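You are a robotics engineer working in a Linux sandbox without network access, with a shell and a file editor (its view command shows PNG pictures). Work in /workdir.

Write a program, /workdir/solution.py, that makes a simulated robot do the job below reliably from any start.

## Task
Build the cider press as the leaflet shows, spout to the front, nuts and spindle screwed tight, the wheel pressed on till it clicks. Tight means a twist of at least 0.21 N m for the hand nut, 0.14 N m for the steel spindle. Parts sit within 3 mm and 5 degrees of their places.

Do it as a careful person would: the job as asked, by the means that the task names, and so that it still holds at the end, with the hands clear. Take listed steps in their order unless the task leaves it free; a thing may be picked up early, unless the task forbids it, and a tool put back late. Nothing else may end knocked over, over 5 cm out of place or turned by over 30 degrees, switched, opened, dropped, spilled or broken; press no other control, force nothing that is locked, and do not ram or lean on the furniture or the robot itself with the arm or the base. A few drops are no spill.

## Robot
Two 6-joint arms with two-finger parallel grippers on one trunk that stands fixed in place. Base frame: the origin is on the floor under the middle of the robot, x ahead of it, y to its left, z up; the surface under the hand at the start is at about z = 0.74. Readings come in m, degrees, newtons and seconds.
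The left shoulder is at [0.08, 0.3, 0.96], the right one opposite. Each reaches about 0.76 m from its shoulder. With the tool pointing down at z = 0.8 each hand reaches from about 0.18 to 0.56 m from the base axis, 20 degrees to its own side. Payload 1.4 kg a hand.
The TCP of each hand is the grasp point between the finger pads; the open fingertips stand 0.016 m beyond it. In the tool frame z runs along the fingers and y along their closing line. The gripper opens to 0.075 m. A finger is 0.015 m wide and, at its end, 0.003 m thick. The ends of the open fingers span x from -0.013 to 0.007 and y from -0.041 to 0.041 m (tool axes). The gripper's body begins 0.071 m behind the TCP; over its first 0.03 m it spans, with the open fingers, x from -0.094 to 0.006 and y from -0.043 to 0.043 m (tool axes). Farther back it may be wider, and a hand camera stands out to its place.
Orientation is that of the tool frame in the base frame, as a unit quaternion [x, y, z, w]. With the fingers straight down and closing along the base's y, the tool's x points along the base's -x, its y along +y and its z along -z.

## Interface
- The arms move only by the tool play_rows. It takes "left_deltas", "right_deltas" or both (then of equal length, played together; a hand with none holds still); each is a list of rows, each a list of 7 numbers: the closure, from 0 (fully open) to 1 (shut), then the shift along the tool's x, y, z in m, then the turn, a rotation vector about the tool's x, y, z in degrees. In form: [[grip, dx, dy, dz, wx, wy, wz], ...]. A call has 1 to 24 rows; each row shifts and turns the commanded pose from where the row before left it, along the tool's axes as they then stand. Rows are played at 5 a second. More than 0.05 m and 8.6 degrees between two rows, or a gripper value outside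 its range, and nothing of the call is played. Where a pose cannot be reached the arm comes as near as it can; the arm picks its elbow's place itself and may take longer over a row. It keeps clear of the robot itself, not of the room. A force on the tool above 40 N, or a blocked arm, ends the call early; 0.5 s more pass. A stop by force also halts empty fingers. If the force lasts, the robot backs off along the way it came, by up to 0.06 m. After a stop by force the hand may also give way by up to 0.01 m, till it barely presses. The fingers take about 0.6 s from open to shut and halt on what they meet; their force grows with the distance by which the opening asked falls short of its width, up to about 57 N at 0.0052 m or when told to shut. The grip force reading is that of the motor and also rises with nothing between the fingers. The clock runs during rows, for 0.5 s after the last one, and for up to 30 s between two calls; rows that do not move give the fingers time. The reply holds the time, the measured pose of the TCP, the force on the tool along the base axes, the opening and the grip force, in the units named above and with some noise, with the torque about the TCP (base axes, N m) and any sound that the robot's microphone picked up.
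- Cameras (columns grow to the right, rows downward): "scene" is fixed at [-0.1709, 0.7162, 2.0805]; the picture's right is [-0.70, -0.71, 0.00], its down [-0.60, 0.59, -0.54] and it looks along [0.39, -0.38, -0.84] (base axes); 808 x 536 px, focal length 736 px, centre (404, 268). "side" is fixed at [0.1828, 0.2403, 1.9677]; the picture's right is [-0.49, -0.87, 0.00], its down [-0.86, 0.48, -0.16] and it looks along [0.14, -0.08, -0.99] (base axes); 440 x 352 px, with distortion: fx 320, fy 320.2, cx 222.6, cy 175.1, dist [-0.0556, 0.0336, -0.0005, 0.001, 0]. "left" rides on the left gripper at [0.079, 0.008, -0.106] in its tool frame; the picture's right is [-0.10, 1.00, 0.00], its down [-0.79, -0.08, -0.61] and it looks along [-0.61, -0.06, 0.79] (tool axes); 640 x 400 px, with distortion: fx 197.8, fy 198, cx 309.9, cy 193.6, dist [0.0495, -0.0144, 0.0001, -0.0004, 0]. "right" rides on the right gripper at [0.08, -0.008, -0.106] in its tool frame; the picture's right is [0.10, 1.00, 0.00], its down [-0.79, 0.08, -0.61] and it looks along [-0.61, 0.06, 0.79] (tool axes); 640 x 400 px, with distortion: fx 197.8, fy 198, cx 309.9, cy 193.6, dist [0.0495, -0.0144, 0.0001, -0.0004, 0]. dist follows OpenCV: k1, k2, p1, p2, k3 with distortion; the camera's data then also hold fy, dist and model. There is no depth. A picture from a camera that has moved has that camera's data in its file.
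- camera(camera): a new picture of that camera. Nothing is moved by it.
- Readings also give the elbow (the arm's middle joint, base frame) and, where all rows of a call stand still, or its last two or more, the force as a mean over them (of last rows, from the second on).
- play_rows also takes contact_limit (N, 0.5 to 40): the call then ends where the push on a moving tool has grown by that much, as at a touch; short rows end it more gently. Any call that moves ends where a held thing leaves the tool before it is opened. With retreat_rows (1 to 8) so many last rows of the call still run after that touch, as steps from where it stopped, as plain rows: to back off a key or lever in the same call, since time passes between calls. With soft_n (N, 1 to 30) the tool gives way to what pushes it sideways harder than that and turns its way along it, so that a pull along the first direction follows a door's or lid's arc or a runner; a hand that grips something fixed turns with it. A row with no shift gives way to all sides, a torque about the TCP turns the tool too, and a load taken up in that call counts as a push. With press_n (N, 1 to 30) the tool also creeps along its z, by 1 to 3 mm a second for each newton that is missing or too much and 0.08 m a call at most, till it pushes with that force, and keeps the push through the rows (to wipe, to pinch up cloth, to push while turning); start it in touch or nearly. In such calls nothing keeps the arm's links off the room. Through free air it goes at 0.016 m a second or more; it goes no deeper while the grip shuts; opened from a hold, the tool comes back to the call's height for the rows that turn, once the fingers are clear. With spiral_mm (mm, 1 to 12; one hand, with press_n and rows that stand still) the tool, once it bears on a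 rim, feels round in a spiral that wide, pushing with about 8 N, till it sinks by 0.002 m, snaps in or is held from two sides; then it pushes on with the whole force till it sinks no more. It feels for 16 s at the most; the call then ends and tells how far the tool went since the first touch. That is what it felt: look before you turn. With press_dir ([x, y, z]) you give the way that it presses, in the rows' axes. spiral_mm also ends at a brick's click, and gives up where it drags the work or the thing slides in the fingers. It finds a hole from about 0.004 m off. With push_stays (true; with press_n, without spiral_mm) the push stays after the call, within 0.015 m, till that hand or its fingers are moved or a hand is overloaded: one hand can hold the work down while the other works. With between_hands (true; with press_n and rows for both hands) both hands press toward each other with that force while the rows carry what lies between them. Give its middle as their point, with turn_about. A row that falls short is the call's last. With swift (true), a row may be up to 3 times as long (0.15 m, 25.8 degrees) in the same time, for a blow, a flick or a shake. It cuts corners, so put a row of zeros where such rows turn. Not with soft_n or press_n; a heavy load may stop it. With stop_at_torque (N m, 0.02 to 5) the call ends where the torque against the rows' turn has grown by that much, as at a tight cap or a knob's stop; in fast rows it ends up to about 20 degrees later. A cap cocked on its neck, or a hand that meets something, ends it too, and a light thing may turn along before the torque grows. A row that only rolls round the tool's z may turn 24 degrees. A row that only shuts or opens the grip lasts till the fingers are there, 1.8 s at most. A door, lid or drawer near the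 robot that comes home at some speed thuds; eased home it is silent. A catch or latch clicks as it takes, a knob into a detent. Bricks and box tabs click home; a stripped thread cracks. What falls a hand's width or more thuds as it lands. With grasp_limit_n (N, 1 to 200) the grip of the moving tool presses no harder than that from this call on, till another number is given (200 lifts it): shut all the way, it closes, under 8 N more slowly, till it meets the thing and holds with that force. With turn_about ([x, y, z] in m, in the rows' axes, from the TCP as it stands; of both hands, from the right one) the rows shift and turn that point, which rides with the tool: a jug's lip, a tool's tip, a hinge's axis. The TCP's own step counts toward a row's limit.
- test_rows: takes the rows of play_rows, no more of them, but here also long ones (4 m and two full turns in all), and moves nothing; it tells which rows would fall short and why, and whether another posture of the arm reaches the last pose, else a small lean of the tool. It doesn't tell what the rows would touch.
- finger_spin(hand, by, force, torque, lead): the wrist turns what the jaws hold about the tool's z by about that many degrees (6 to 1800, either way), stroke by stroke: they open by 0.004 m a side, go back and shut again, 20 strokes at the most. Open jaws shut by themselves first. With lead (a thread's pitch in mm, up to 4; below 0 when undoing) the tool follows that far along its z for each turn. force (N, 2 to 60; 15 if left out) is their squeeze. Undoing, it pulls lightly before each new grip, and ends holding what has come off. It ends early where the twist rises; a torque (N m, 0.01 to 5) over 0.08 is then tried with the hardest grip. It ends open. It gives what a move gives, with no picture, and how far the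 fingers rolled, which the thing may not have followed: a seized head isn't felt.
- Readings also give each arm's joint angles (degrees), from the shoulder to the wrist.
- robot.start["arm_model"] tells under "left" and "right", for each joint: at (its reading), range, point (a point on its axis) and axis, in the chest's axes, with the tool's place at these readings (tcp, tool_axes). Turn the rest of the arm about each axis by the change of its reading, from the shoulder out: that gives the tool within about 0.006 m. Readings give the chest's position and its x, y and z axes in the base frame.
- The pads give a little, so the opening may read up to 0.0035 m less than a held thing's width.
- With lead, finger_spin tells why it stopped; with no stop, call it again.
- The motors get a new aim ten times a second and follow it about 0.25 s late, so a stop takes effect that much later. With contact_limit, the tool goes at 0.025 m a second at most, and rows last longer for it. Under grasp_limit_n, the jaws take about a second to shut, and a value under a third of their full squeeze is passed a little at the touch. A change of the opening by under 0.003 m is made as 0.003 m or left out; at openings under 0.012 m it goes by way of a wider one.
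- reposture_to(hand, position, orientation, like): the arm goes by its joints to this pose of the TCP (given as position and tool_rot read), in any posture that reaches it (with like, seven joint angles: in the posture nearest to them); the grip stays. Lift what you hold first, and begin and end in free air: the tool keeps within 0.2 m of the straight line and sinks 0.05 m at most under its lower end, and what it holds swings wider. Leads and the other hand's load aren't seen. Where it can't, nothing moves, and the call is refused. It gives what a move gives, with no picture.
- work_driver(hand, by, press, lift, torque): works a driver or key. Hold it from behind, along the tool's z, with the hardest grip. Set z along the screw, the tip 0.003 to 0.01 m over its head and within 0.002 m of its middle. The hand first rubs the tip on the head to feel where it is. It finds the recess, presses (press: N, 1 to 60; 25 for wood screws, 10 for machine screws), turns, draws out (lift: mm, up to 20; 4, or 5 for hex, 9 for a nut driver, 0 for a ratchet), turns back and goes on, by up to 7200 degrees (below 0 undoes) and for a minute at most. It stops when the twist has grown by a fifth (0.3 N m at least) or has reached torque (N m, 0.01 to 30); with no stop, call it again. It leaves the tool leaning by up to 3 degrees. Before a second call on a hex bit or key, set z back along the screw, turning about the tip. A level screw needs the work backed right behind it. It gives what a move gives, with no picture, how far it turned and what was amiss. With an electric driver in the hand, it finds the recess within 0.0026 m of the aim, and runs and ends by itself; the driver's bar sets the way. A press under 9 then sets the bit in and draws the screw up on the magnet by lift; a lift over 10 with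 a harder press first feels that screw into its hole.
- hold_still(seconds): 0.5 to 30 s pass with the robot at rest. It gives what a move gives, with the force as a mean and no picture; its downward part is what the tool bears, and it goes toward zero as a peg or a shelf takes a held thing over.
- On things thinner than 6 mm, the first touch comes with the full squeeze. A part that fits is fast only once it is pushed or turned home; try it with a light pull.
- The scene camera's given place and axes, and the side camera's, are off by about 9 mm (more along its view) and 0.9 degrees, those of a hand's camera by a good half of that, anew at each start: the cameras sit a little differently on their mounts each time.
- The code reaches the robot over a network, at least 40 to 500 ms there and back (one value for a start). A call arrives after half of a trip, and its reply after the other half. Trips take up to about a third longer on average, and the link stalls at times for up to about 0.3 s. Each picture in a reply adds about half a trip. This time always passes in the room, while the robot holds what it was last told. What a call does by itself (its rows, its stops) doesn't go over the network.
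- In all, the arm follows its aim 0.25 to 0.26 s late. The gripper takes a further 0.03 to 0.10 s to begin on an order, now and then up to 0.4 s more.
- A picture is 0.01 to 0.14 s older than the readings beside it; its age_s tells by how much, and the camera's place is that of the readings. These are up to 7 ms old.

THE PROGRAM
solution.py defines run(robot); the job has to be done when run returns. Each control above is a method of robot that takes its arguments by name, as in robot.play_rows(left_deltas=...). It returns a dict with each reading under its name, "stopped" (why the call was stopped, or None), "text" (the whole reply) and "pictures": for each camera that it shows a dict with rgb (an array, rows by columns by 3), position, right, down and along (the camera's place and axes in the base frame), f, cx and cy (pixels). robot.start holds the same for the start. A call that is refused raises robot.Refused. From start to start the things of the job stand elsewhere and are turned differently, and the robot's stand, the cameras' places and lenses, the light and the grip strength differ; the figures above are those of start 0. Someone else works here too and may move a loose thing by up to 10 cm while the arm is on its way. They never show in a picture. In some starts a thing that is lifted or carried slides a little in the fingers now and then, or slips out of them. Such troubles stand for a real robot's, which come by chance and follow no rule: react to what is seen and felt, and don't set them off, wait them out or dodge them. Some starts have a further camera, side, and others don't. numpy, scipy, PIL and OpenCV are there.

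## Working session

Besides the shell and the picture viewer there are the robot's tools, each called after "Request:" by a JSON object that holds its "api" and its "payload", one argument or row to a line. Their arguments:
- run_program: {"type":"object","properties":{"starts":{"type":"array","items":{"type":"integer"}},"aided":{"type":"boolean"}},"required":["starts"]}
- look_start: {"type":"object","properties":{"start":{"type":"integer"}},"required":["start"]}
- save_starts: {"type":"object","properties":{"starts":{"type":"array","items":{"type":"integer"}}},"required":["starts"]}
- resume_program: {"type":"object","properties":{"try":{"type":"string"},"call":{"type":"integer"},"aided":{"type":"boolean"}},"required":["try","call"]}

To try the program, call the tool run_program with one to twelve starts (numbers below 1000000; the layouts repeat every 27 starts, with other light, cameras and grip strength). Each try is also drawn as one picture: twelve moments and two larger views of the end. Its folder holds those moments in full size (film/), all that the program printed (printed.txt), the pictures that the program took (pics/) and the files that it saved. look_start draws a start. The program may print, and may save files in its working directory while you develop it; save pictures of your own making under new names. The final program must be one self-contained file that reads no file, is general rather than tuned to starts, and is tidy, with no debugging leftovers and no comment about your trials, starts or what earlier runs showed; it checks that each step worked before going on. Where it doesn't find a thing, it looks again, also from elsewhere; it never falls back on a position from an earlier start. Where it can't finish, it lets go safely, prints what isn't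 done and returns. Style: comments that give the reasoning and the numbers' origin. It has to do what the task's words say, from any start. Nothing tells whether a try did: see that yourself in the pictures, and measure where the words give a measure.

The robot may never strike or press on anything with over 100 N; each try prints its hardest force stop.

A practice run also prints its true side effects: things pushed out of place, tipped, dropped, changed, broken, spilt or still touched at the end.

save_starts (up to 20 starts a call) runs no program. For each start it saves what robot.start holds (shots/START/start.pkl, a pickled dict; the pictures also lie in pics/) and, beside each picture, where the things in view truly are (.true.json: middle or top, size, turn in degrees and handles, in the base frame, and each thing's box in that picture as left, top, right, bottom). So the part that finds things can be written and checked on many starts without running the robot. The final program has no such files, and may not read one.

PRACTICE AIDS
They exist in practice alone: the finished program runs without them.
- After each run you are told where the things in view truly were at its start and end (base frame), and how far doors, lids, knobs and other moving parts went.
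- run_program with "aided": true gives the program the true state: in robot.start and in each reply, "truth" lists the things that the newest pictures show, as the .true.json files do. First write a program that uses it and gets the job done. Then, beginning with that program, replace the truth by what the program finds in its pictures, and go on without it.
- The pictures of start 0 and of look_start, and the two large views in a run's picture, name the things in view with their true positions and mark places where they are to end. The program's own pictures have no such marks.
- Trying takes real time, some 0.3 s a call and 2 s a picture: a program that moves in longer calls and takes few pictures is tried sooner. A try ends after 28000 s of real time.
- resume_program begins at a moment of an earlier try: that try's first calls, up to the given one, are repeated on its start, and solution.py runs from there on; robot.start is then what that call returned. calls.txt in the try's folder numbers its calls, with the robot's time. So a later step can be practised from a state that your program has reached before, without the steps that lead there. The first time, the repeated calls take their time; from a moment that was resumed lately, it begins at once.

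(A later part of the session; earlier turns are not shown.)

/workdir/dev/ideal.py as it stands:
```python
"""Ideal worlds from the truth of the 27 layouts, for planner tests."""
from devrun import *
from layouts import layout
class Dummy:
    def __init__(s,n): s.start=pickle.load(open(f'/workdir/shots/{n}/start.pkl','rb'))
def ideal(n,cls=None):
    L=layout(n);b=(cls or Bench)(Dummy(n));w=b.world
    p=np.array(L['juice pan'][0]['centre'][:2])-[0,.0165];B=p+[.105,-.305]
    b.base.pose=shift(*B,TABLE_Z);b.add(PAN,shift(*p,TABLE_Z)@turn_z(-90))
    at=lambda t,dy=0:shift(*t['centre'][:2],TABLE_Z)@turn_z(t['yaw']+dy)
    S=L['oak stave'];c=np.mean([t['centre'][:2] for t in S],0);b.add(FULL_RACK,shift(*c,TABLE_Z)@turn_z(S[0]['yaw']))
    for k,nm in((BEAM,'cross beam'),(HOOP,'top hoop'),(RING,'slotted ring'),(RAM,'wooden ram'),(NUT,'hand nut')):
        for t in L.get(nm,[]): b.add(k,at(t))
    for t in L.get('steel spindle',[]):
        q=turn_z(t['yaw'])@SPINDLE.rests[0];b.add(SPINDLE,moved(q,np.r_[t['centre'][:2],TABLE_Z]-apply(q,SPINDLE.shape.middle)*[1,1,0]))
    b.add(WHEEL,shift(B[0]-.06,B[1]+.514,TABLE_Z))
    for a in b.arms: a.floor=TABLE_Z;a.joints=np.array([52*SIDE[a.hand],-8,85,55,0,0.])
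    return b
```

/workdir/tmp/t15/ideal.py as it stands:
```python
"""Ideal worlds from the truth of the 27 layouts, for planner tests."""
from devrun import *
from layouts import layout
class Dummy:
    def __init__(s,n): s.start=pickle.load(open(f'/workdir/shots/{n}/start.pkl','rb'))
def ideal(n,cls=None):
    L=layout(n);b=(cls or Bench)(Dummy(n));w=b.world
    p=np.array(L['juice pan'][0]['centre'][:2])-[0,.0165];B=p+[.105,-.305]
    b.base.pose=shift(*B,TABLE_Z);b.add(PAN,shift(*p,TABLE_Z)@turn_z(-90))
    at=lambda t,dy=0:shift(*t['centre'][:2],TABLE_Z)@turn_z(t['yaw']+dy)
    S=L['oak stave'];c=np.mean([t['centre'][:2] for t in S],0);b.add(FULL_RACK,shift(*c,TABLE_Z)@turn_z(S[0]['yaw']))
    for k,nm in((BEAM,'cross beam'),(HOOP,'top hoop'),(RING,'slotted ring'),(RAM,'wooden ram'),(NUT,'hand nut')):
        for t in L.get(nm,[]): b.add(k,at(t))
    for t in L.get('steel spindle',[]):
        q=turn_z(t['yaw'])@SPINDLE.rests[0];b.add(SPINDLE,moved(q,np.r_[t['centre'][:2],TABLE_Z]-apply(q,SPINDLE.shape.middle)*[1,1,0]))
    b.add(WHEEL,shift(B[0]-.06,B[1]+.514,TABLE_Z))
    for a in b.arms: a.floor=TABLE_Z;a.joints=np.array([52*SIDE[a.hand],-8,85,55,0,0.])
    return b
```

```bash
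cd /workdir; ls; ls dev; wc -l dev/src/*; cat dev/full.py; cat dev/devrun.py
```

```text
__pycache__
dev
montage.py
pics
runs
shots
solution.py
start0
tmp
__pycache__
ba.py
ba0.pkl
ba1.pkl
ba2.pkl
ba3.pkl
build.py
cal0.pkl
cl.py
devrun.py
e1.py
ed.py
errm.py
exp.py
fit2.py
fl.py
fl2.py
full.py
fv.py
ideal.py
k0.py
layouts.py
lib0.py
play.py
sh.py
shapes0.py
sol.py
sol0.py
sol1.py
src
src_old10
src_old6
src_old7
src_old8
src_old9
t1.py
t10.py
t11.py
t12.py
t13.py
t14.py
t15.py
t16.py
t17.py
t18.py
t2.py
t20.py
t21.py
t22.py
t23.py
t24.py
t25.py
t26.py
t27.py
t28.py
t29.py
t3.py
t30.py
t31.py
t32.py
t33.py
t34.py
t35.py
t36.py
t37.py
t38.py
t39.py
t4.py
t40.py
t41.py
t5.py
t6.py
t7.py
t8.py
t9.py
   266 dev/src/10_geometry.py
   114 dev/src/20_robot.py
   114 dev/src/30_parts.py
   270 dev/src/40_vision.py
   281 dev/src/50_arm.py
   278 dev/src/60_world.py
   151 dev/src/65_search.py
   124 dev/src/70_routes.py
    72 dev/src/75_holds.py
   204 dev/src/80_survey.py
   311 dev/src/85_handling.py
   227 dev/src/87_fetching.py
    79 dev/src/88_screwing.py
   138 dev/src/90_building.py
  2629 total
"""Dev harness round the whole job: snapshots after every seat, truth beside the estimates."""
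from devrun import *
NAMES={'pan':'juice pan','ring':'slotted ring','stave':'oak stave','hoop':'top hoop','ram':'wooden ram','beam':'cross beam','nut':'hand nut','spindle':'steel spindle'}
def near_truth(b,thing):
    rb=b.arms[0].robot;T=[t for t in (rb.last or {}).get('truth',[]) if t['name']==NAMES.get(thing.kind.name)]
    if not T: return None
    t=min(T,key=lambda t:size(np.array(t['centre'])-thing.middle()));return np.round(np.array(t['centre'])*1e3).astype(int).tolist(),t.get('yaw')
_fit=Builder.fit
def fit(b,seat):
    rb=b.arms[0].robot;k=b.seats.index(seat);print('-- fit',k,seat.kind.name,'call',rb.n,'t',rb.t,flush=True)
    _fit(b,seat)
    print('++ done',k,seat.kind.name,'fails',seat.failures,'at',mm(to_step(inverse(b.base.pose)@seat.thing.pose)),'truth',near_truth(b,seat.thing));snap(b,'s%02d'%k)
Builder.fit=fit
_recover=Builder.recover
def recover(b):
    snap(b,'t%04d'%b.arms[0].robot.n);_recover(b)
Builder.recover=recover
_take=Handler.take
def take(b,thing,site,hold):
    grips,holds=holds_of(thing.kind);print('    take',thing.kind.name,site.arm.hand,'grip',hold//240,'tilt %.0f'%lean_of(thing.place()@holds[hold]@turn_x(180)),'at',thing.middle().round(3),near_truth(b,thing));_take(b,thing,site,hold)
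Handler.take=take
def go_on(b,rb,f=None):
    t=time.time()
    try:
        if f: f(b)
        if not b.seats:
            b.survey();b.seats=b.plan()
            print('survey',' '.join('%s%s'%(x.kind.name,'?'*bool(x.lost))+str((x.middle()[:2]*1e3).round().astype(int)) for x in b.world.things if x.kind is not STAVE));snap(b,'survey')
        b.build();print('BUILT')
    except Exception: traceback.print_exc(file=sys.stdout)
    try: b.leave()
    except Exception: traceback.print_exc(file=sys.stdout)
    print('RESULT done',sum(s.done for s in getattr(b,'seats',[])),'failures',[(k,s.kind.name,s.failures) for k,s in enumerate(getattr(b,'seats',[])) if s.failures],'time %.0f wait %.0f robot %.0f calls %d'%(time.time()-t,rb.wait,rb.t,rb.n))
def logged(do):
    """all prints go to log.txt; only troubles and the result are printed"""
    import resource
    with open('log.txt','w',buffering=1) as f,contextlib.redirect_stdout(f): do()
    L=open('log.txt').read().splitlines();out=[]
    for l in L:
        if l.startswith(('While','!!','RESULT','BUILT','Given')) or 'Error' in l:
            l=l.replace('While fitting the ','').replace('stopped None','').replace('play_rows ','')[:110]
            if not out or out[-1]!=l: out.append(l)
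    print(' | '.join(out[:5]+['...']+out[-3:] if len(out)>9 else out),'rss',resource.getrusage(0).ru_maxrss//1024)
def whole(robot):
    rb=Proxy(robot);logged(lambda:go_on(Builder(rb),rb))
def resume(robot,run,name,f=None):
    rb=Proxy(robot);b=restore(rb,run,name);b.world.rng=b.rng;logged(lambda:go_on(b,rb,f))
"""Development harness: counts calls, saves states for offline replay and for resume_program."""
import sys,time,pickle,copyreg,os,glob,traceback
sys.path.insert(0,'/workdir');sys.path.insert(0,'/workdir/dev')
import numpy as np,cv2
np.set_printoptions(precision=2,suppress=True,linewidth=200)
import sol
from sol import *
Thing.on=None
KINDS={k.name:k for k in vars(sol).values() if isinstance(k,Kind)}
def kind_named(n): return KINDS[n]
copyreg.pickle(Kind,lambda k:(kind_named,(k.name,)))
_si=Shape.__init__
Shape.__init__=lambda s,solids:_si(s,[(c if c.ndim==3 else c.reshape(2,-1,3),a,b) for c,a,b in solids])
copyreg.pickle(Shape,lambda s:(Shape,(s.solids,)))
class Proxy:
    def __init__(s,robot): s.robot=robot;s.n=0;s.start=robot.start;s.Refused=robot.Refused;s.truth={};s.t=0;s.wait=0;s.last=None
    def __getattr__(s,name):
        if name.startswith('__'): raise AttributeError(name)
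        def call(**kw):
            t=time.time();s.n+=1;r=getattr(s.robot,name)(**kw);s.wait+=time.time()-t;s.t=r.get('t',s.t)
            if name=='camera': s.last=r
            if r.get('heard') or r.get('stopped'): print('!! call',s.n,name,'heard',r.get('heard'),'stopped',r.get('stopped'))
            return r
        return call
    def __reduce__(s): return (int,(s.n,))
def save(obj,name):
    with open(name,'wb') as f: pickle.dump(obj,f)
def strip(arm_list):
    for a in arm_list: a.reply={k:v for k,v in a.reply.items() if k!='pictures'}
VERBOSE=[1]
_absorb=World.absorb
def absorb(self,shot,*a,**k):
    rb=shot.arm.robot
    if isinstance(rb,Proxy):
        if not hasattr(shot,'n'): shot.n=rb.n;shot.truth=(rb.last or {}).get('truth')
        strip(self.arms);os.makedirs('st',exist_ok=True);rgb=shot.picture.rgb;shot.picture.rgb=None
        if not os.path.exists('st/%04d.pkl'%shot.n): save((self,shot),'st/%04d.pkl'%shot.n)
        shot.picture.rgb=rgb
    t=time.process_time();cam=shot.arm.camera(shot.joints);r=_absorb(self,shot,*a,**k)
    if VERBOSE[0]:
        d=to_step(inverse(cam)@shot.picture.pose)
        print('  #%s %s cam %.1fmm %.2f° (%.1fs)'%(getattr(shot,'n','?'),shot.arm.hand[0],size(d[:3])*1e3,size(d[3:]),time.process_time()-t),' '.join('%s%s%d/%d'%(x.kind.name[:3],'*' if x.holder else '',x.match*100,x.points) for x in self.things if x.points>7 and (VERBOSE[0]>1 or x.holder or not x.confirmed() or x.kind is BASE)))
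    return r
World.absorb=absorb
_shot=Shot.__init__
def shot_init(self,arm,other):
    _shot(self,arm,other)
    if isinstance(arm.robot,Proxy): self.n=arm.robot.n;self.truth=(arm.robot.last or {}).get('truth')
Shot.__init__=shot_init
def rundir(run): return sorted(glob.glob(f'/workdir/runs/{run}')or glob.glob(f'/workdir/runs/{run}*'))[-1] if not run.startswith('/') else run
def picfile(run,n):
    run=rundir(run)
    fs=sorted((f for f in glob.glob(f'{run}/pics/*.png') if not os.path.basename(f).startswith('000')),key=lambda f:int(os.path.basename(f).split('_')[0]))
    cs=[int(l.split()[0]) for l in open(f'{run}/calls.txt') if l.split()[-1]=='camera']
    st=[int(os.path.basename(f)[:4]) for f in sorted(glob.glob(f'{run}/st/*.pkl'))]
    if n not in cs or st[-1]!=cs[-1]: cs=st
    return fs[cs.index(n)-len(cs)]
def load(run,n):
    """(world, shot) as they were before picture n was absorbed"""
    run=rundir(run)
    w,s=pickle.load(open(f'{run}/st/%04d.pkl'%n,'rb'))
    w.rng=getattr(w,'rng',np.random.default_rng(0));upgrade(w)
    s.picture.rgb=cv2.imread(picfile(run,n))[...,::-1].copy();s.picture.gains=np.ones(3,np.float32)
    return w,s
def draw(w,shot,scale=2,crop=None,extra=(),gamma=.8):
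    pic=shot.picture;scene=w.scene()+list(extra);n=len(scene);scene+=shot.aim()
    rgb=pic.rgb*pic.gains;im=np.clip((rgb[...,::-1]/np.percentile(rgb,90))**gamma*220,0,255).astype(np.uint8);im=cv2.resize(im,None,fx=scale,fy=scale,interpolation=cv2.INTER_CUBIC)
    for k in range(n+1):
        e=Edges(pic,scene,k)
        for (u,v),su in zip((e.pixels+.5)*scale-.5,e.sure):
            cv2.circle(im,(int(round(u*8)),int(round(v*8))),5,(0,255,0) if su else (255,255,0),-1,cv2.LINE_AA,3)
    if crop is not None: im=im[int(crop[1]*scale):int(crop[3]*scale),int(crop[0]*scale):int(crop[2]*scale)]
    return im
def show(run,ns,scale=1.5,crop=(60,0,580,260),cols=2,fit=True,out='/workdir/tmp/a.png'):
    from montage import montage
    ims=[]
    for n in ns:
        w,s=load(run,n)
        if fit: w.absorb(s)
        ims.append(draw(w,s,scale,crop))
    cv2.imwrite(out,montage(ims,cols,labels=ns))
import json
def offline_shot(f,arm,other=None):
    d=json.load(open(f[:-4]+'.json'));d['rgb']=cv2.imread(f)[...,::-1]
    s=Shot.__new__(Shot);s.arm=arm;s.picture=Picture(d);s.joints=joints_for(arm.hand,s.picture.pose@inverse(arm.mount));s.width=75;s.other=[] if other is None else other.outline()
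    return s
# ---- snapshots for resume_program, and traces
GRIPS={id(g):(k.name,i) for k in KINDS.values() for i,g in enumerate(k.grips)}
def grip_named(k,i): return KINDS[k].grips[min(i,len(KINDS[k].grips)-1)]
copyreg.pickle(Grip,lambda g:(grip_named,GRIPS[id(g)]))
def snap(b,name):
    rb=b.arms[0].robot;strip(b.arms);os.makedirs('snap',exist_ok=True);save(b,'snap/%s.pkl'%name);print('== snap',name,'call',rb.n,'t',rb.t)
def restore(rb,run,name):
    b=pickle.load(open(rundir(run)+'/snap/%s.pkl'%name,'rb'));rb.n=b.arms[0].robot
    for a in b.arms: a.robot=rb
    upgrade(b.world)
    return b
def upgrade(w):
    for a in w.arms:
        if a.drag.shape[1]==4: a.drag,a.drag_cov=USUAL_DRAG.copy(),DRAG_SPREAD[:,:,None]**2*np.eye(6)
    if len(w.arms[0].errors)==30:
        for a in w.arms:
            a.errors=np.r_[a.errors,np.zeros(6)];w.slots[a]=np.r_[w.slots[a],w.play_slots[a]]
            m=joints_for(a.hand,a.read);a.joints=m-PLAY*np.tanh((a.command-m)/.12)
def mm(step): return '[%s | %s]'%(' '.join('%.1f'%v for v in step[:3]*1e3),' '.join('%.1f'%v for v in step[3:]))
def force(arm):
    r=arm.reply;return np.array(r.get(arm.hand+'_mean force',r[arm.hand+'_force']))
def rel(thing,seat): return to_step(inverse(shift(*seat.pose()[:3,3]))@thing.place()@inverse(moved(seat.pose(),-seat.pose()[:3,3])))
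def tell(tag,thing,seat,arm=None):
    arm=arm or thing.holder;print('   ',tag,arm.robot.n,mm(rel(thing,seat)) if seat else '','F',force(arm).round(1),'w%.1f'%(arm.width*1e3),'m%d/%d'%(thing.match*100,thing.points) if thing else '',arm.reply.get('heard',''),arm.reply.get('stopped') or '',flush=True)
def truth(b,name):
    rb=b.arms[0].robot;return [(np.round(np.array(t['centre'])*1e3).astype(int).tolist(),t.get('yaw')) for t in (rb.last or {}).get('truth',[]) if name in t['name']] or [None]
FOLLOW=[]
_follow=Arm.follow
def follow(self,stops,*a,**k):
    if not isinstance(self.robot,Proxy): return _follow(self,stops,*a,**k)
    j0=self.joints.copy();m0=joints_for(self.hand,self.read);g=np.array(stops[-1]);lead={w:self.aim(g,w)-g+w*k.get('urge',0) for w in (1,-1)};last=g-(np.array(stops[-2]) if len(stops)>1 else j0)
    try: return _follow(self,stops,*a,**k)
    finally:
        FOLLOW.append(dict(n=self.robot.n,hand=self.hand,j0=j0,m0=m0,goal=np.array(stops[-1]),j1=self.joints.copy(),m1=joints_for(self.hand,self.read),lead=lead,a=a,k=k,stops=len(stops),last=last,held=self.held and self.held.kind.name,F=force(self)))
        if len(FOLLOW)%10==0: save(FOLLOW,'follow.pkl')
Arm.follow=follow
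Bench.report=lambda b,tag,th,seat,arm=None:tell(tag,th,seat,arm)
```

```bash
cd /workdir; cat dev/t15.py
```

```text
from ideal import *
import sol
class Sim(Builder):
    """moves are taken for granted"""
    def look(s,arm): pass
    def look_at_held(s,*a): pass
    def park(s,arm): arm.joints=PARKED[arm.hand]*1.
    def insert(s,th,seat): a=th.holder;a.joints=a.joints_to(seat.pose(seat.free)@inverse(th.pose));LOG.append('tilt%.0f'%lean_of(a.tool()@turn_x(180)))
    def centre(s,*a): pass
    def press_home(s,th):
        a=th.holder;c=a.aim(a.joints,0,36);LOG.append('wound%s'%c.round().astype(int))
    def screw(s,th,thread,whim):
        arm,hold,length=s.best_stroke(th,(inverse(s.base.pose)@th.pose)[2,3]-thread.home,0);LOG.append('screw%s%d/%.0f'%(arm.hand[0],length,lean_of(hold@turn_x(180))));s.reach_for(th,arm,th.kind.grips[0],hold)
        th.pose=moved(th.pose,(TABLE_Z+thread.home-th.pose[2,3])*UP);s.back_off(arm)
    def shut_on(s,th,arm,force=200): arm.opening=0;arm.width=arm.grip.width
    def report(s,tag,*a):
        if tag!='left': LOG.append(tag.replace('direct ','d').replace(' ',':'))
def follow(a,stops,pace=1,free=True,opening=None,**k):
    a.joints=np.array(stops[-1])
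    if opening is not None and a.held is None: a.opening=a.width=opening
    if pace<.5 and opening is not None and pace not in(.7,): LOG.append('slow')
def fingers(a,o,**k): a.opening=o;a.width=o
Arm.follow=follow;Arm.settle=lambda *a,**k:False;Arm.set_fingers=fingers;Arm.push=Arm.pin=lambda *a,**k:None;Thing.confirmed=lambda s:True;World.tie=lambda *a:None
_take=Handler.take
def take(s,thing,site,hold): _take(s,thing,site,hold);LOG.append('%s%d'%(site.arm.hand[0].upper(),hold//240))
Handler.take=take
LOG=[]
KEY=dict(pan='p',ring='r',stave='s',hoop='h',ram='a',beam='b',nut='n',spindle='x',wheel='w')
def run_layout(n,do,prep=None):
    b=ideal(n,Sim);w=b.world;b.table=b.table_outline();b.seats=b.plan();print('\n',n,b.base.pose[:2,3],end='')
    if prep: prep(b)
    for k in range(17):
        seat=b.seats[k]
        LOG.clear();t=time.time()
        if KEY[seat.kind.name] in do:
            try: b.fit(seat)
            except Trouble as e: LOG.append('!!'+str(e))
            print('  ',' '.join(LOG),'%.0fs'%(time.time()-t),end=';',flush=True)
        if not seat.done:
            th=seat.thing or [x for x in w.all_of(seat.kind) if not x.seated][0];seat.thing=th;seat.turn=np.eye(4);w.put(th,seat.pose(),SEATED);th.seated=True
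            if seat.thread: th.pose=moved(th.pose,(TABLE_Z+seat.thread.home-th.pose[2,3])*UP)
            for a in b.arms: b.park(a)
if __name__=='__main__':
    for n in map(int,sys.argv[2:]): run_layout(n,sys.argv[1])
    import resource;print('\nrss',resource.getrusage(0).ru_maxrss//1024)
```

```bash
cd /workdir/dev; (timeout 560 python t15.py prshabnxw 8 13 25 > ../tmp/t15a.txt 2>&1 &) ; cat src/20_robot.py src/50_arm.py
```

```text
# --------------------------------------------------------------------------------------
# The robot's build.  Link lengths and joint ranges are those of robot.start["arm_model"],
# with the joints' signs chosen alike for both arms.
# --------------------------------------------------------------------------------------

SIDE = {"left": 1, "right": -1}
LOW = np.array([-148.0, -88, 2, -88, -88, -118])
HIGH = np.array([148.0, 118, 175, 88, 88, 118])
UPPER_ARM, FOREARM = 0.264, np.hypot(0.06, 0.245)
STRAIGHT = np.degrees(np.arctan2(0.06, 0.245))
WRIST_TO_TOOL = shift(0.044, 0, 0.1663)
LINKS = ((np.eye(4), turn_z, 2), (shift(0.02), turn_y, 1), (shift(z=UPPER_ARM), turn_y, 1),
         (shift(-0.06, 0, 0.245), turn_y, 1), (shift(z=0.074), turn_x, 0), (np.eye(4), turn_z, 2))
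# The widest opening, and how far the middle of the pads lies beyond the TCP.
WIDEST, PAD = 0.075, 0.008


def shoulder(hand):
    return shift(0.06, 0.3 * SIDE[hand], 0.96)


def frames(hand, joints):
    """Poses of the six links and, last, of the tool."""
    found = [shoulder(hand)]
    for k, (link, turn, _) in enumerate(LINKS):
        found.append(found[-1] @ link @ turn(joints[..., k]))
    return found[1:] + [found[-1] @ WRIST_TO_TOOL]


def joints_for(hand, tool):
    """Joint angles with the elbow up; a pose out of reach gives an elbow beyond straight."""
    wrist = (inverse(shoulder(hand)) @ tool @ inverse(WRIST_TO_TOOL))[..., :3, 3]
    swing = np.degrees(np.arctan2(wrist[..., 1], wrist[..., 0]))
    axes = turn_z(-swing) @ tool
    pitch = np.arctan2(axes[..., 0, 2], axes[..., 2, 2]) % (2 * np.pi)
    out = np.hypot(wrist[..., 0], wrist[..., 1]) - 0.02 - 0.074 * np.sin(pitch)
    up = wrist[..., 2] - 0.074 * np.cos(pitch)
    bend = np.arccos(np.clip((out ** 2 + up ** 2 - UPPER_ARM ** 2 - FOREARM ** 2) / (2 * UPPER_ARM * FOREARM), -1, 1))
    lift = np.degrees(np.arctan2(out, up) - np.arctan2(FOREARM * np.sin(bend), UPPER_ARM + FOREARM * np.cos(bend)))
    elbow = np.degrees(bend) + STRAIGHT
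    return np.stack([swing, lift, elbow, np.degrees(pitch) - lift - elbow,
                     np.degrees(np.arcsin(np.clip(-axes[..., 1, 2], -1, 1))),
                     np.degrees(np.arctan2(axes[..., 1, 0], axes[..., 1, 1]))], -1)


def joint_axes(links):
    return (np.stack([pose[..., :3, axis] for pose, (_, _, axis) in zip(links, LINKS)], -2),
            np.stack([pose[..., :3, 3] for pose in links[:6]], -2))


def joint_torques(links, point, force, torque=(0, 0, 0)):
    """What a force at a point of the hand, and a torque on the hand, come to at each joint."""
    axes, places = joint_axes(links)
    return (axes * (np.cross(point[..., None, :] - places, force) + torque)).sum(-1)


def own_weight(links):
    """Rough torques of the arm's own weight; they only scale the bending that is calibrated."""
    total = 0
    for k, mass, middle in ((1, 1.24, (0, 0, 0.132)), (2, 0.85, (-0.054, 0, 0.12)), (3, 0.46, (-0.05, 0, 0.058)),
                            (4, 0.35, (0, 0, 0.004)), (5, 0.7, (0.005, 0, 0.08))):
        total = total + joint_torques(links, (links[k] @ (*middle, 1))[..., :3], -9.81 * mass * UP) * (np.arange(6) <= k)
    return total


def strain(joints):
    """Cost of a posture: small in the middle of the joints' ranges, infinite where there is no room to correct."""
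    room = np.minimum(joints - LOW, HIGH - joints)
    bend = joints[..., 2] - STRAIGHT
    cost = ((7 / np.maximum(room, 1)) ** 2).sum(-1) + (30 / np.maximum(bend, 1)) ** 3
    return np.where((room.min(-1) > 4) & (bend > 13), cost, np.inf)


# Sections of a finger in mm, from its outline in the hand cameras' pictures: z, the two ends in x, thickness.
FINGER = np.array([(15.5, -1.4, 2.9, 1.6), (12, -4.4, 7, 2.7), (-5.3, -17.8, 5, 7.1), (-33, -37.8, 5.4, 16.7),
                   (-47, -58, 6, 23), (-57, -92, 6, 26), (-70, -92, 6, 26)])

# Balls round the rest of the arm in mm: link (6 is the tool), middle, radius.
BALLS = np.array([(6, x, y, -84, 20) for x in (-10, -44, -78) for y in (-32, 0, 32)]
                 + [(6, -44, 0, z, 34) for z in (-115, -145, -175)]
                 + [(6, x, 0, -118, 9) for x in (0, 16, 32, 48, 64)] + [(6, 88, 0, -116, 21)]
                 + [(3, x, 0, z, 33) for x, z in ((-45, 74), (-50, 37), (0, 0))]
                 + [(2, -58, 0, z, 35) for z in (45, 85, 125, 165, 205)] + [(2, -15, 0, 0, 52)]
                 + [(1, 0, 0, z, 42) for z in (80, 130, 180, 220)])


def balls_at(links):
    poses = np.stack(np.broadcast_arrays(*links), -3)[..., BALLS[:, 0], :3, :]
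    return (poses[..., :3] @ (BALLS[:, 1:4, None] * MM))[..., 0] + poses[..., 3]


@functools.cache
def finger_points(width_mm):
    """Points on both fingers, each with the radius that covers the gaps between them."""
    points = []
    for z in (15.5, 12, 7, 1, -6, -14, -23, -33, -44, -56, -68):
        far, near, thick = (np.interp(-z, -FINGER[:, 0], FINGER[:, k]) for k in (1, 2, 3))
        for x in np.linspace(far, near, 2 + int((near - far) / (10 - 0.15 * z))):
            points += [(x, side * (width_mm / 2 + y), z, 0.05 * (16 - z)) for side in (1, -1) for y in (0, thick)]
    return np.array(points) * MM


@functools.cache
def hand_shape(width_mm):
    """The hand as its camera sees it.  The open fingers' ends have true edges; the rest only hides things."""
    solids = solid(oblong(-95, 8, -62, 62), -101, -52, HIDDEN)
    for side in (1, -1):
        at = shift(0, side * (width_mm / 2 - 0.6)) @ np.diag([1, side, 1, 1])
        for k, pair in enumerate(zip(FINGER[1:], FINGER)):
            plain = k < 3 and width_mm > 73
            grow = 0 if plain else 1.2
            low, high = (oblong(far - grow, near + grow, -grow / 2, thick + grow) for _, far, near, thick in pair)
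            solids += stack([(low, pair[0][0]), (high, pair[1][0] + grow * (k == 0))], BLACK if plain else HIDDEN, at)
    return Shape(solids)
# --------------------------------------------------------------------------------------
# An arm: where it truly is, and how to get it somewhere in spite of its soft, sticky joints.
# --------------------------------------------------------------------------------------

# Each joint pulls like a spring toward its command, in N m a degree (measured against a fixed rod).
STIFFNESS = np.radians([80.0, 80, 80, 10, 10, 10])
# A reading leads its link by up to so many degrees, on the side of the motor's torque (readings against the
# motion seen in pictures).  It shows only in the first joint, which bears no weight.
PLAY = np.array([0.14, 0, 0, 0, 0, 0])
# By how many degrees a command has to lead each joint (measured in free moves), and how much that may differ:
# a sag, its growth for each N m of weight, the friction against the way of the move, and its growth.  The
# last two are a further sag and friction that hold only near the present posture.
USUAL_DRAG = np.pad([(0, 0, 0.6, 0), (0, -0.02, 0.35, 0.12), (0.1, -0.02, 0.38, 0.11),
                     (0, -0.08, 0.62, 0.35), (0, 0, 0.9, 0.4), (0, 0, 0.94, 0.4)], ((0, 0), (0, 2)))
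DRAG_SPREAD = np.array([(0.08, 0, 0.15, 0, 0.08, 0.07), (0.2, 0.03, 0.15, 0.025, 0.17, 0.12), (0.2, 0.04, 0.15, 0.03, 0.17, 0.1)]
                       + [(0.15, 0.15, 0.2, 0.15, 0.17, 0.1)] * 3)

# What the readings do not know, each with six numbers, and how large it is to be expected: the joints'
# zeros, their bending in degrees a N m, the place of the shoulder, the camera's seat on the hand, a small
# rest that wanders with the posture, and what each joint's last move has left of its play.
ZEROS, BENDING, STAND, MOUNT, WANDER, LOOSE = (slice(k, k + 6) for k in range(0, 36, 6))
USUAL_ERRORS = np.r_[np.zeros(6), 0.06, 0.03, 0.03, 0.15, 0.15, 0.1, np.zeros(24)]
ERROR_SPREAD = np.r_[np.full(6, 2.0), 0.001, 0.05, 0.05, 0.2, 0.2, 0.15, 0.009, 0.009, 0.009, 0.7, 0.7, 0.01,
                     0.0032, 0.0032, 0.0065, 0.6, 0.6, 0.6, 0.0006, 0.0006, 0.0006, 0.14, 0.14, 0.14,
                     0.07, 0.03, 0.03, 0.08, 0.1, 0.08]


class Trouble(Exception):
    """A step did not go as planned; the text says what was seen."""


class NoWay(Trouble):
    """No move was found that does a step, which trying again will hardly change."""


class BadHold(Trouble):
    """A part is held in a way in which it does not get to its place."""


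def droop(hand, joints, mass, middle):
    """How far a command has to stand off the tool to bear a mass with its middle at this point."""
    links = frames(hand, joints)
    wound = frames(hand, joints + joint_torques(links, middle, 9.81 * mass * UP) / STIFFNESS)
    return size((wound[-1] - links[-1])[..., :3, 3])


class Arm:
    def __init__(self, robot, hand):
        self.robot, self.hand = robot, hand
        self.errors = USUAL_ERRORS.copy()
        self.drag, self.drag_cov = USUAL_DRAG.copy(), DRAG_SPREAD[:, :, None] ** 2 * np.eye(6)
        self.held, self.grip, self.opening, self.sounds = None, None, WIDEST, ""
        self.command = np.zeros(6)
        # Till the table has been looked over, the hand stays above the rods, the tallest things on it.
        self.floor = TABLE_Z + ROD_TOP * MM
        self.note(robot.start)
        self.mount = inverse(self.read) @ Picture(robot.start["pictures"][hand]).pose
        self.command = self.joints = joints_for(hand, self.read)

    # ---- Where the arm is.

    def note(self, reply):
        self.read = pose_of(Rotation.from_quat(reply[self.hand + "_tool_rot"]), reply[self.hand + "_position"])
        motors = joints_for(self.hand, self.read)
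        self.joints = motors - PLAY * np.tanh((self.command - motors) / 0.12)
        self.width, self.reply = reply[self.hand + "_width"], reply
        self.sounds += str(reply.get("heard", ""))

    def is_empty(self):
        """Whether the fingers have shut on nothing.  The pan's rim, the thinnest thing, still reads over a millimetre."""
        return self.width < 0.0005

    def cargo(self):
        """The held part's shape with its pose in the tool's axes, or None."""
        return self.held and (self.held.kind.shape, self.held.pose)

    def load(self, links):
        """Joint torques that carry the held part."""
        if self.held is None:
            return 0.0
        middle = (links[-1] @ self.held.pose @ (*self.held.kind.shape.middle, 1))[..., :3]
        return joint_torques(links, middle, 9.81 * self.held.kind.mass * UP)

    def _bent(self, joints, errors):
        links = frames(self.hand, joints)
        return errors[..., ZEROS] + errors[..., LOOSE] + errors[..., BENDING] * (own_weight(links) - self.load(links))

    def _stand(self, errors):
        return shoulder(self.hand) @ from_step(errors[..., STAND]) @ inverse(shoulder(self.hand))

    def links(self, joints=None, errors=None):
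        """True poses of the links and, last, of the tool."""
        joints, errors = self.joints if joints is None else joints, self.errors if errors is None else errors
        stand = self._stand(errors)
        links = [stand @ link for link in frames(self.hand, joints + self._bent(joints, errors))]
        return links[:-1] + [links[-1] @ from_step(errors[..., WANDER])]

    def tool(self, joints=None, errors=None):
        return self.links(joints, errors)[-1]

    def camera(self, joints=None, errors=None):
        errors = self.errors if errors is None else errors
        return self.tool(joints, errors) @ self.mount @ from_step(errors[..., MOUNT])

    def joints_to(self, tool):
        """Readings at which the tool truly has this pose."""
        true = joints_for(self.hand, inverse(self._stand(self.errors)) @ tool @ inverse(from_step(self.errors[WANDER])))
        return true - self._bent(true - self.errors[ZEROS], self.errors)

    def outline(self, joints=None, width=None):
        """The arm as a scene, to keep clear of and to hide what lies behind it."""
        links = self.links(joints)
        blobs = [part for middle, radius in zip(balls_at(links) / MM, BALLS[:, 4])
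                 for part in rod(radius, -radius, radius, HIDDEN, shift(*middle), sides=6)]
        return [(hand_shape(round((width or self.width) / MM)), links[-1]), (Shape(blobs), np.eye(4))]

    # ---- Moving.

    def pin(self, pose=None):
        """Make the command known.  Rows only add to it, and it is changed unreported where they fall short."""
        pose = frames(self.hand, self.command)[-1] if pose is None else pose
        try:
            reply = self.robot.reposture_to(hand=self.hand, position=pose[:3, 3].tolist(),
                                            orientation=Rotation.from_matrix(pose[:3, :3]).as_quat().tolist(),
                                            like=list(self.reply[self.hand + "_joint angles"]))
        except self.robot.Refused:
            return
        self.command = joints_for(self.hand, pose)
        self.note(reply)

    def halt(self):
        """Stay where the arm has got to, and go on bearing what it holds."""
        self.pin(frames(self.hand, self.rest(self.joints))[-1])

    def play(self, commands, openings=None, **options):
        """Send joint commands as rows, split where they would pass the limits of a row."""
        rows = []
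        for command, opening in zip(commands, openings or itertools.repeat(self.opening)):
            command = np.clip(command, np.maximum(LOW, [-180, -180, STRAIGHT + 3, -180, -180, -180]), HIGH)
            for count in itertools.count(1):
                poses = frames(self.hand, np.linspace(self.command, command, count + 1))[-1]
                steps = to_step(inverse(poses[:-1]) @ poses[1:])
                if size(steps[:, :3]).max() < 0.049 and size(steps[:, 3:]).max() < 8.5:
                    break
            rows += [[1 - opening / WIDEST, *step] for step in steps.tolist()]
            self.command, self.opening = command, opening
        for chunk in np.array_split(rows, -(-len(rows) // 24)):
            reply = self.robot.play_rows(**{self.hand + "_deltas": chunk.tolist()}, **options)
            self.note(reply)
            if reply["stopped"]:
                self.halt()
                raise Trouble(f"the {self.hand} arm was stopped: {reply['stopped']}")

    def _drag_terms(self, joints, way):
        links = frames(self.hand, joints)
        weight = own_weight(links) - self.load(links)
        return np.stack(np.broadcast_arrays(1.0, weight, way, way * np.abs(weight), 1.0, way), -1)

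    def aim(self, joints, way=0, press=0.0):
        """Command that moves each joint the given way to these angles, or with way 0 holds it there.

        To press down with some newtons each joint is wound up by its own share; else the wrist would just give way.
        """
        links = frames(self.hand, joints)
        pad = (links[-1] @ (0, 0, PAD, 1))[..., :3]
        wound = self.load(links) + joint_torques(links, pad, -np.asarray(press)[..., None, None] * UP)
        return joints + (self._drag_terms(joints, way) * self.drag).sum(-1) + wound / STIFFNESS

    def rest(self, joints, press=0.0):
        """Command to end a call with at these angles.

        The robot takes itself for blocked where that stands 0.06 m off the tool, so a heavy part is left partly to friction.
        """
        links = frames(self.hand, joints)
        off = size((frames(self.hand, self.aim(joints, 0, press))[-1] - links[-1])[:3, 3])
        return self.aim(joints, -np.sign(self.load(links)) * np.clip((off - 0.042) / 0.02, 0, 0.7), press)

    def _leave_posture(self, degrees):
        kept = np.r_[np.ones(4), np.full(2, np.exp(-degrees / 40 - 0.03))]
        self.drag = self.drag * kept
        self.drag_cov = self.drag_cov * np.outer(kept, kept) + DRAG_SPREAD[:, :, None] ** 2 * np.diag(1 - kept ** 2)

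    def _learn(self, way, short):
        """Correct the drag of the joints that went some way and fell short by this much; a Kalman step for each."""
        terms = self._drag_terms(self.joints, way) * np.abs(way)[:, None]
        tie = np.einsum("jab,jb->ja", self.drag_cov, terms)
        # With the elbow nearly straight the robot does not follow its rows joint by joint.
        scatter = 0.22 * (1 + (24 / max(self.joints[2] - STRAIGHT, 1)) ** 4)
        gain = tie / ((tie * terms).sum(1, keepdims=True) + scatter ** 2)
        self.drag = self.drag + gain * np.clip(short, -0.6, 0.6)[:, None]
        self.drag_cov = self.drag_cov - gain[:, :, None] * tie[:, None]

    def _rows_through(self, stops, pace):
        """Joint angles for each row on the way through these postures, easing in and out."""
        stops = np.vstack([self.joints, stops])
        tools = frames(self.hand, stops)[-1]
        turns = np.abs(np.diff(stops, axis=0))
        length = np.maximum.reduce([size(np.diff(tools[:, :3, 3], axis=0)) / 0.04, turns[:, :3].max(1) / 5.5,
                                    size(to_step(inverse(tools[:-1]) @ tools[1:])[:, 3:]) / 7, turns.max(1) / 8])
        reached = np.r_[0, np.cumsum(length / pace + 1e-6)]
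        count = int(reached[-1] + 1 + min(reached[-1], 1.5))
        speed = np.minimum(np.minimum(np.arange(count) + 1.5, count - np.arange(count)), 2.5)
        return np.stack([np.interp(np.cumsum(speed) / speed.sum() * reached[-1], reached, joint) for joint in stops.T], 1)

    def follow(self, stops, pace=1.0, free=True, opening=None, urge=0.0, press=0.0):
        """Go through these postures and rest at the last.  In free air, learn from what is missing there."""
        path, start = self._rows_through(stops, pace), self.joints
        change = np.diff(np.vstack([start, path]), axis=0)
        ways = np.sign(change) * (np.abs(change) > 0.004)
        self._leave_posture(np.abs(change).sum())
        commands = self.aim(path, ways, press) + urge * ways
        self.opening = self.opening if opening is None else opening
        # The last command stands for two more rows, in which the arm catches up.
        rows = np.minimum(np.arange(len(path) + 2), len(path) - 1)
        for call in np.array_split(rows, 1 + len(rows) // 22):
            self.play([*commands[call], self.rest(path[call[-1]], press)])
        if free:
            # How far each joint went since it last turned round.
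            run = np.abs(change * np.cumprod(ways[::-1] == ways[-1], 0)[::-1]).sum(0)
            went = (run > 1) | ((self.joints - start) * ways[-1] > 0.12) & (len(stops) == 1)
            self._learn(ways[-1] * went, path[-1] + urge * ways[-1] - self.joints)

    def line(self, tool, start=None):
        """Postures on a straight way of the tool to this pose."""
        start = self.tool() if start is None else start
        step = to_step(inverse(start) @ tool)
        count = 1 + int(size(step[:3]) / 0.012 + size(step[3:]) / 6)
        return self.joints_to(start @ from_step(step * np.linspace(0, 1, count + 1)[1:, None]))

    def slopes(self, point, joints=None):
        """How a degree of each joint shifts a point of the tool."""
        links = self.links(joints)
        axes, places = joint_axes(links)
        return np.radians(np.cross(axes, apply(links[-1], point) - places)).T

    def raised(self, tool, point, height):
        """The tool's pose once the shoulder alone has lifted a point of it by this height."""
        joints = self.joints_to(tool)
        return self.tool(joints + height / self.slopes(point, joints)[2, 1] * (np.arange(6) == 1))

    def toward(self, tool, point, within, slack, lenience):
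        """The posture that brings a point of the tool near enough to where this pose has it.

        Any joint that moves stops up to a quarter of a degree off, so as few as can be are moved.  The
        wrist stays where it is when it is near, and the large joints make up for it.  The shoulder stays
        if it would change the height by less than `slack`.  All these limits grow with `lenience`.
        """
        within, slack, near = within * lenience, slack * lenience, np.array([0, 0, 0, 0.7, 0.6, 0.5]) * min(lenience ** 3, 3)
        goal = self.joints_to(tool)
        slopes = self.slopes(point, goal)
        change = np.where(np.abs(goal - self.joints) < near, self.joints - goal, 0)
        change[:3] = -np.linalg.solve(slopes[:, :3], slopes @ change)
        wanted = goal + change - self.joints
        # What a turn of the elbow does across the shoulder's arc; along it the shoulder makes up for it.
        along = slopes[:, 1] @ slopes[:, 2] / size(slopes[:, 1]) ** 2
        if abs(wanted[2]) * size(slopes[:, 2] - along * slopes[:, 1]) < within:
            wanted[1:3] = wanted[1] + along * wanted[2], 0
        wanted[:2] *= np.abs(wanted[:2]) * size(slopes.T[:2]) > (within, slack)
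        return self.joints + wanted

    def settle(self, tool, within, point=(0, 0, 0), slack=None, tries=6, free=True, lenience=1.0):
        """Correct till a point of the tool is near enough.  Returns whether the arm had to move."""
        urge = np.zeros(6)
        for done in range(tries):
            start = self.joints
            goal = self.toward(tool, point, within, slack or within, lenience + 0.1 * done)
            if (goal == start).all():
                return done > 0
            self.follow([goal], free=free, urge=urge)
            # It takes more to break a joint loose than to keep it going.
            urge = (urge + 0.15) * (np.abs(self.joints - start) < np.minimum(0.4 * np.abs(goal - start), 0.12))
        return True

    def push(self, forces, joints=None):
        """Press down by these forces, one for each row, and come to rest without any."""
        joints = self.joints if joints is None else joints
        self.play([*self.aim(np.tile(joints, (len(forces), 1)), 0, forces), self.rest(joints)])

    def set_fingers(self, opening, **options):
        """Open or shut at rest.  The last row gives the fingers time to arrive."""
        self.play([self.rest(self.joints)] * 3, [self.opening, opening, opening], **options)
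```

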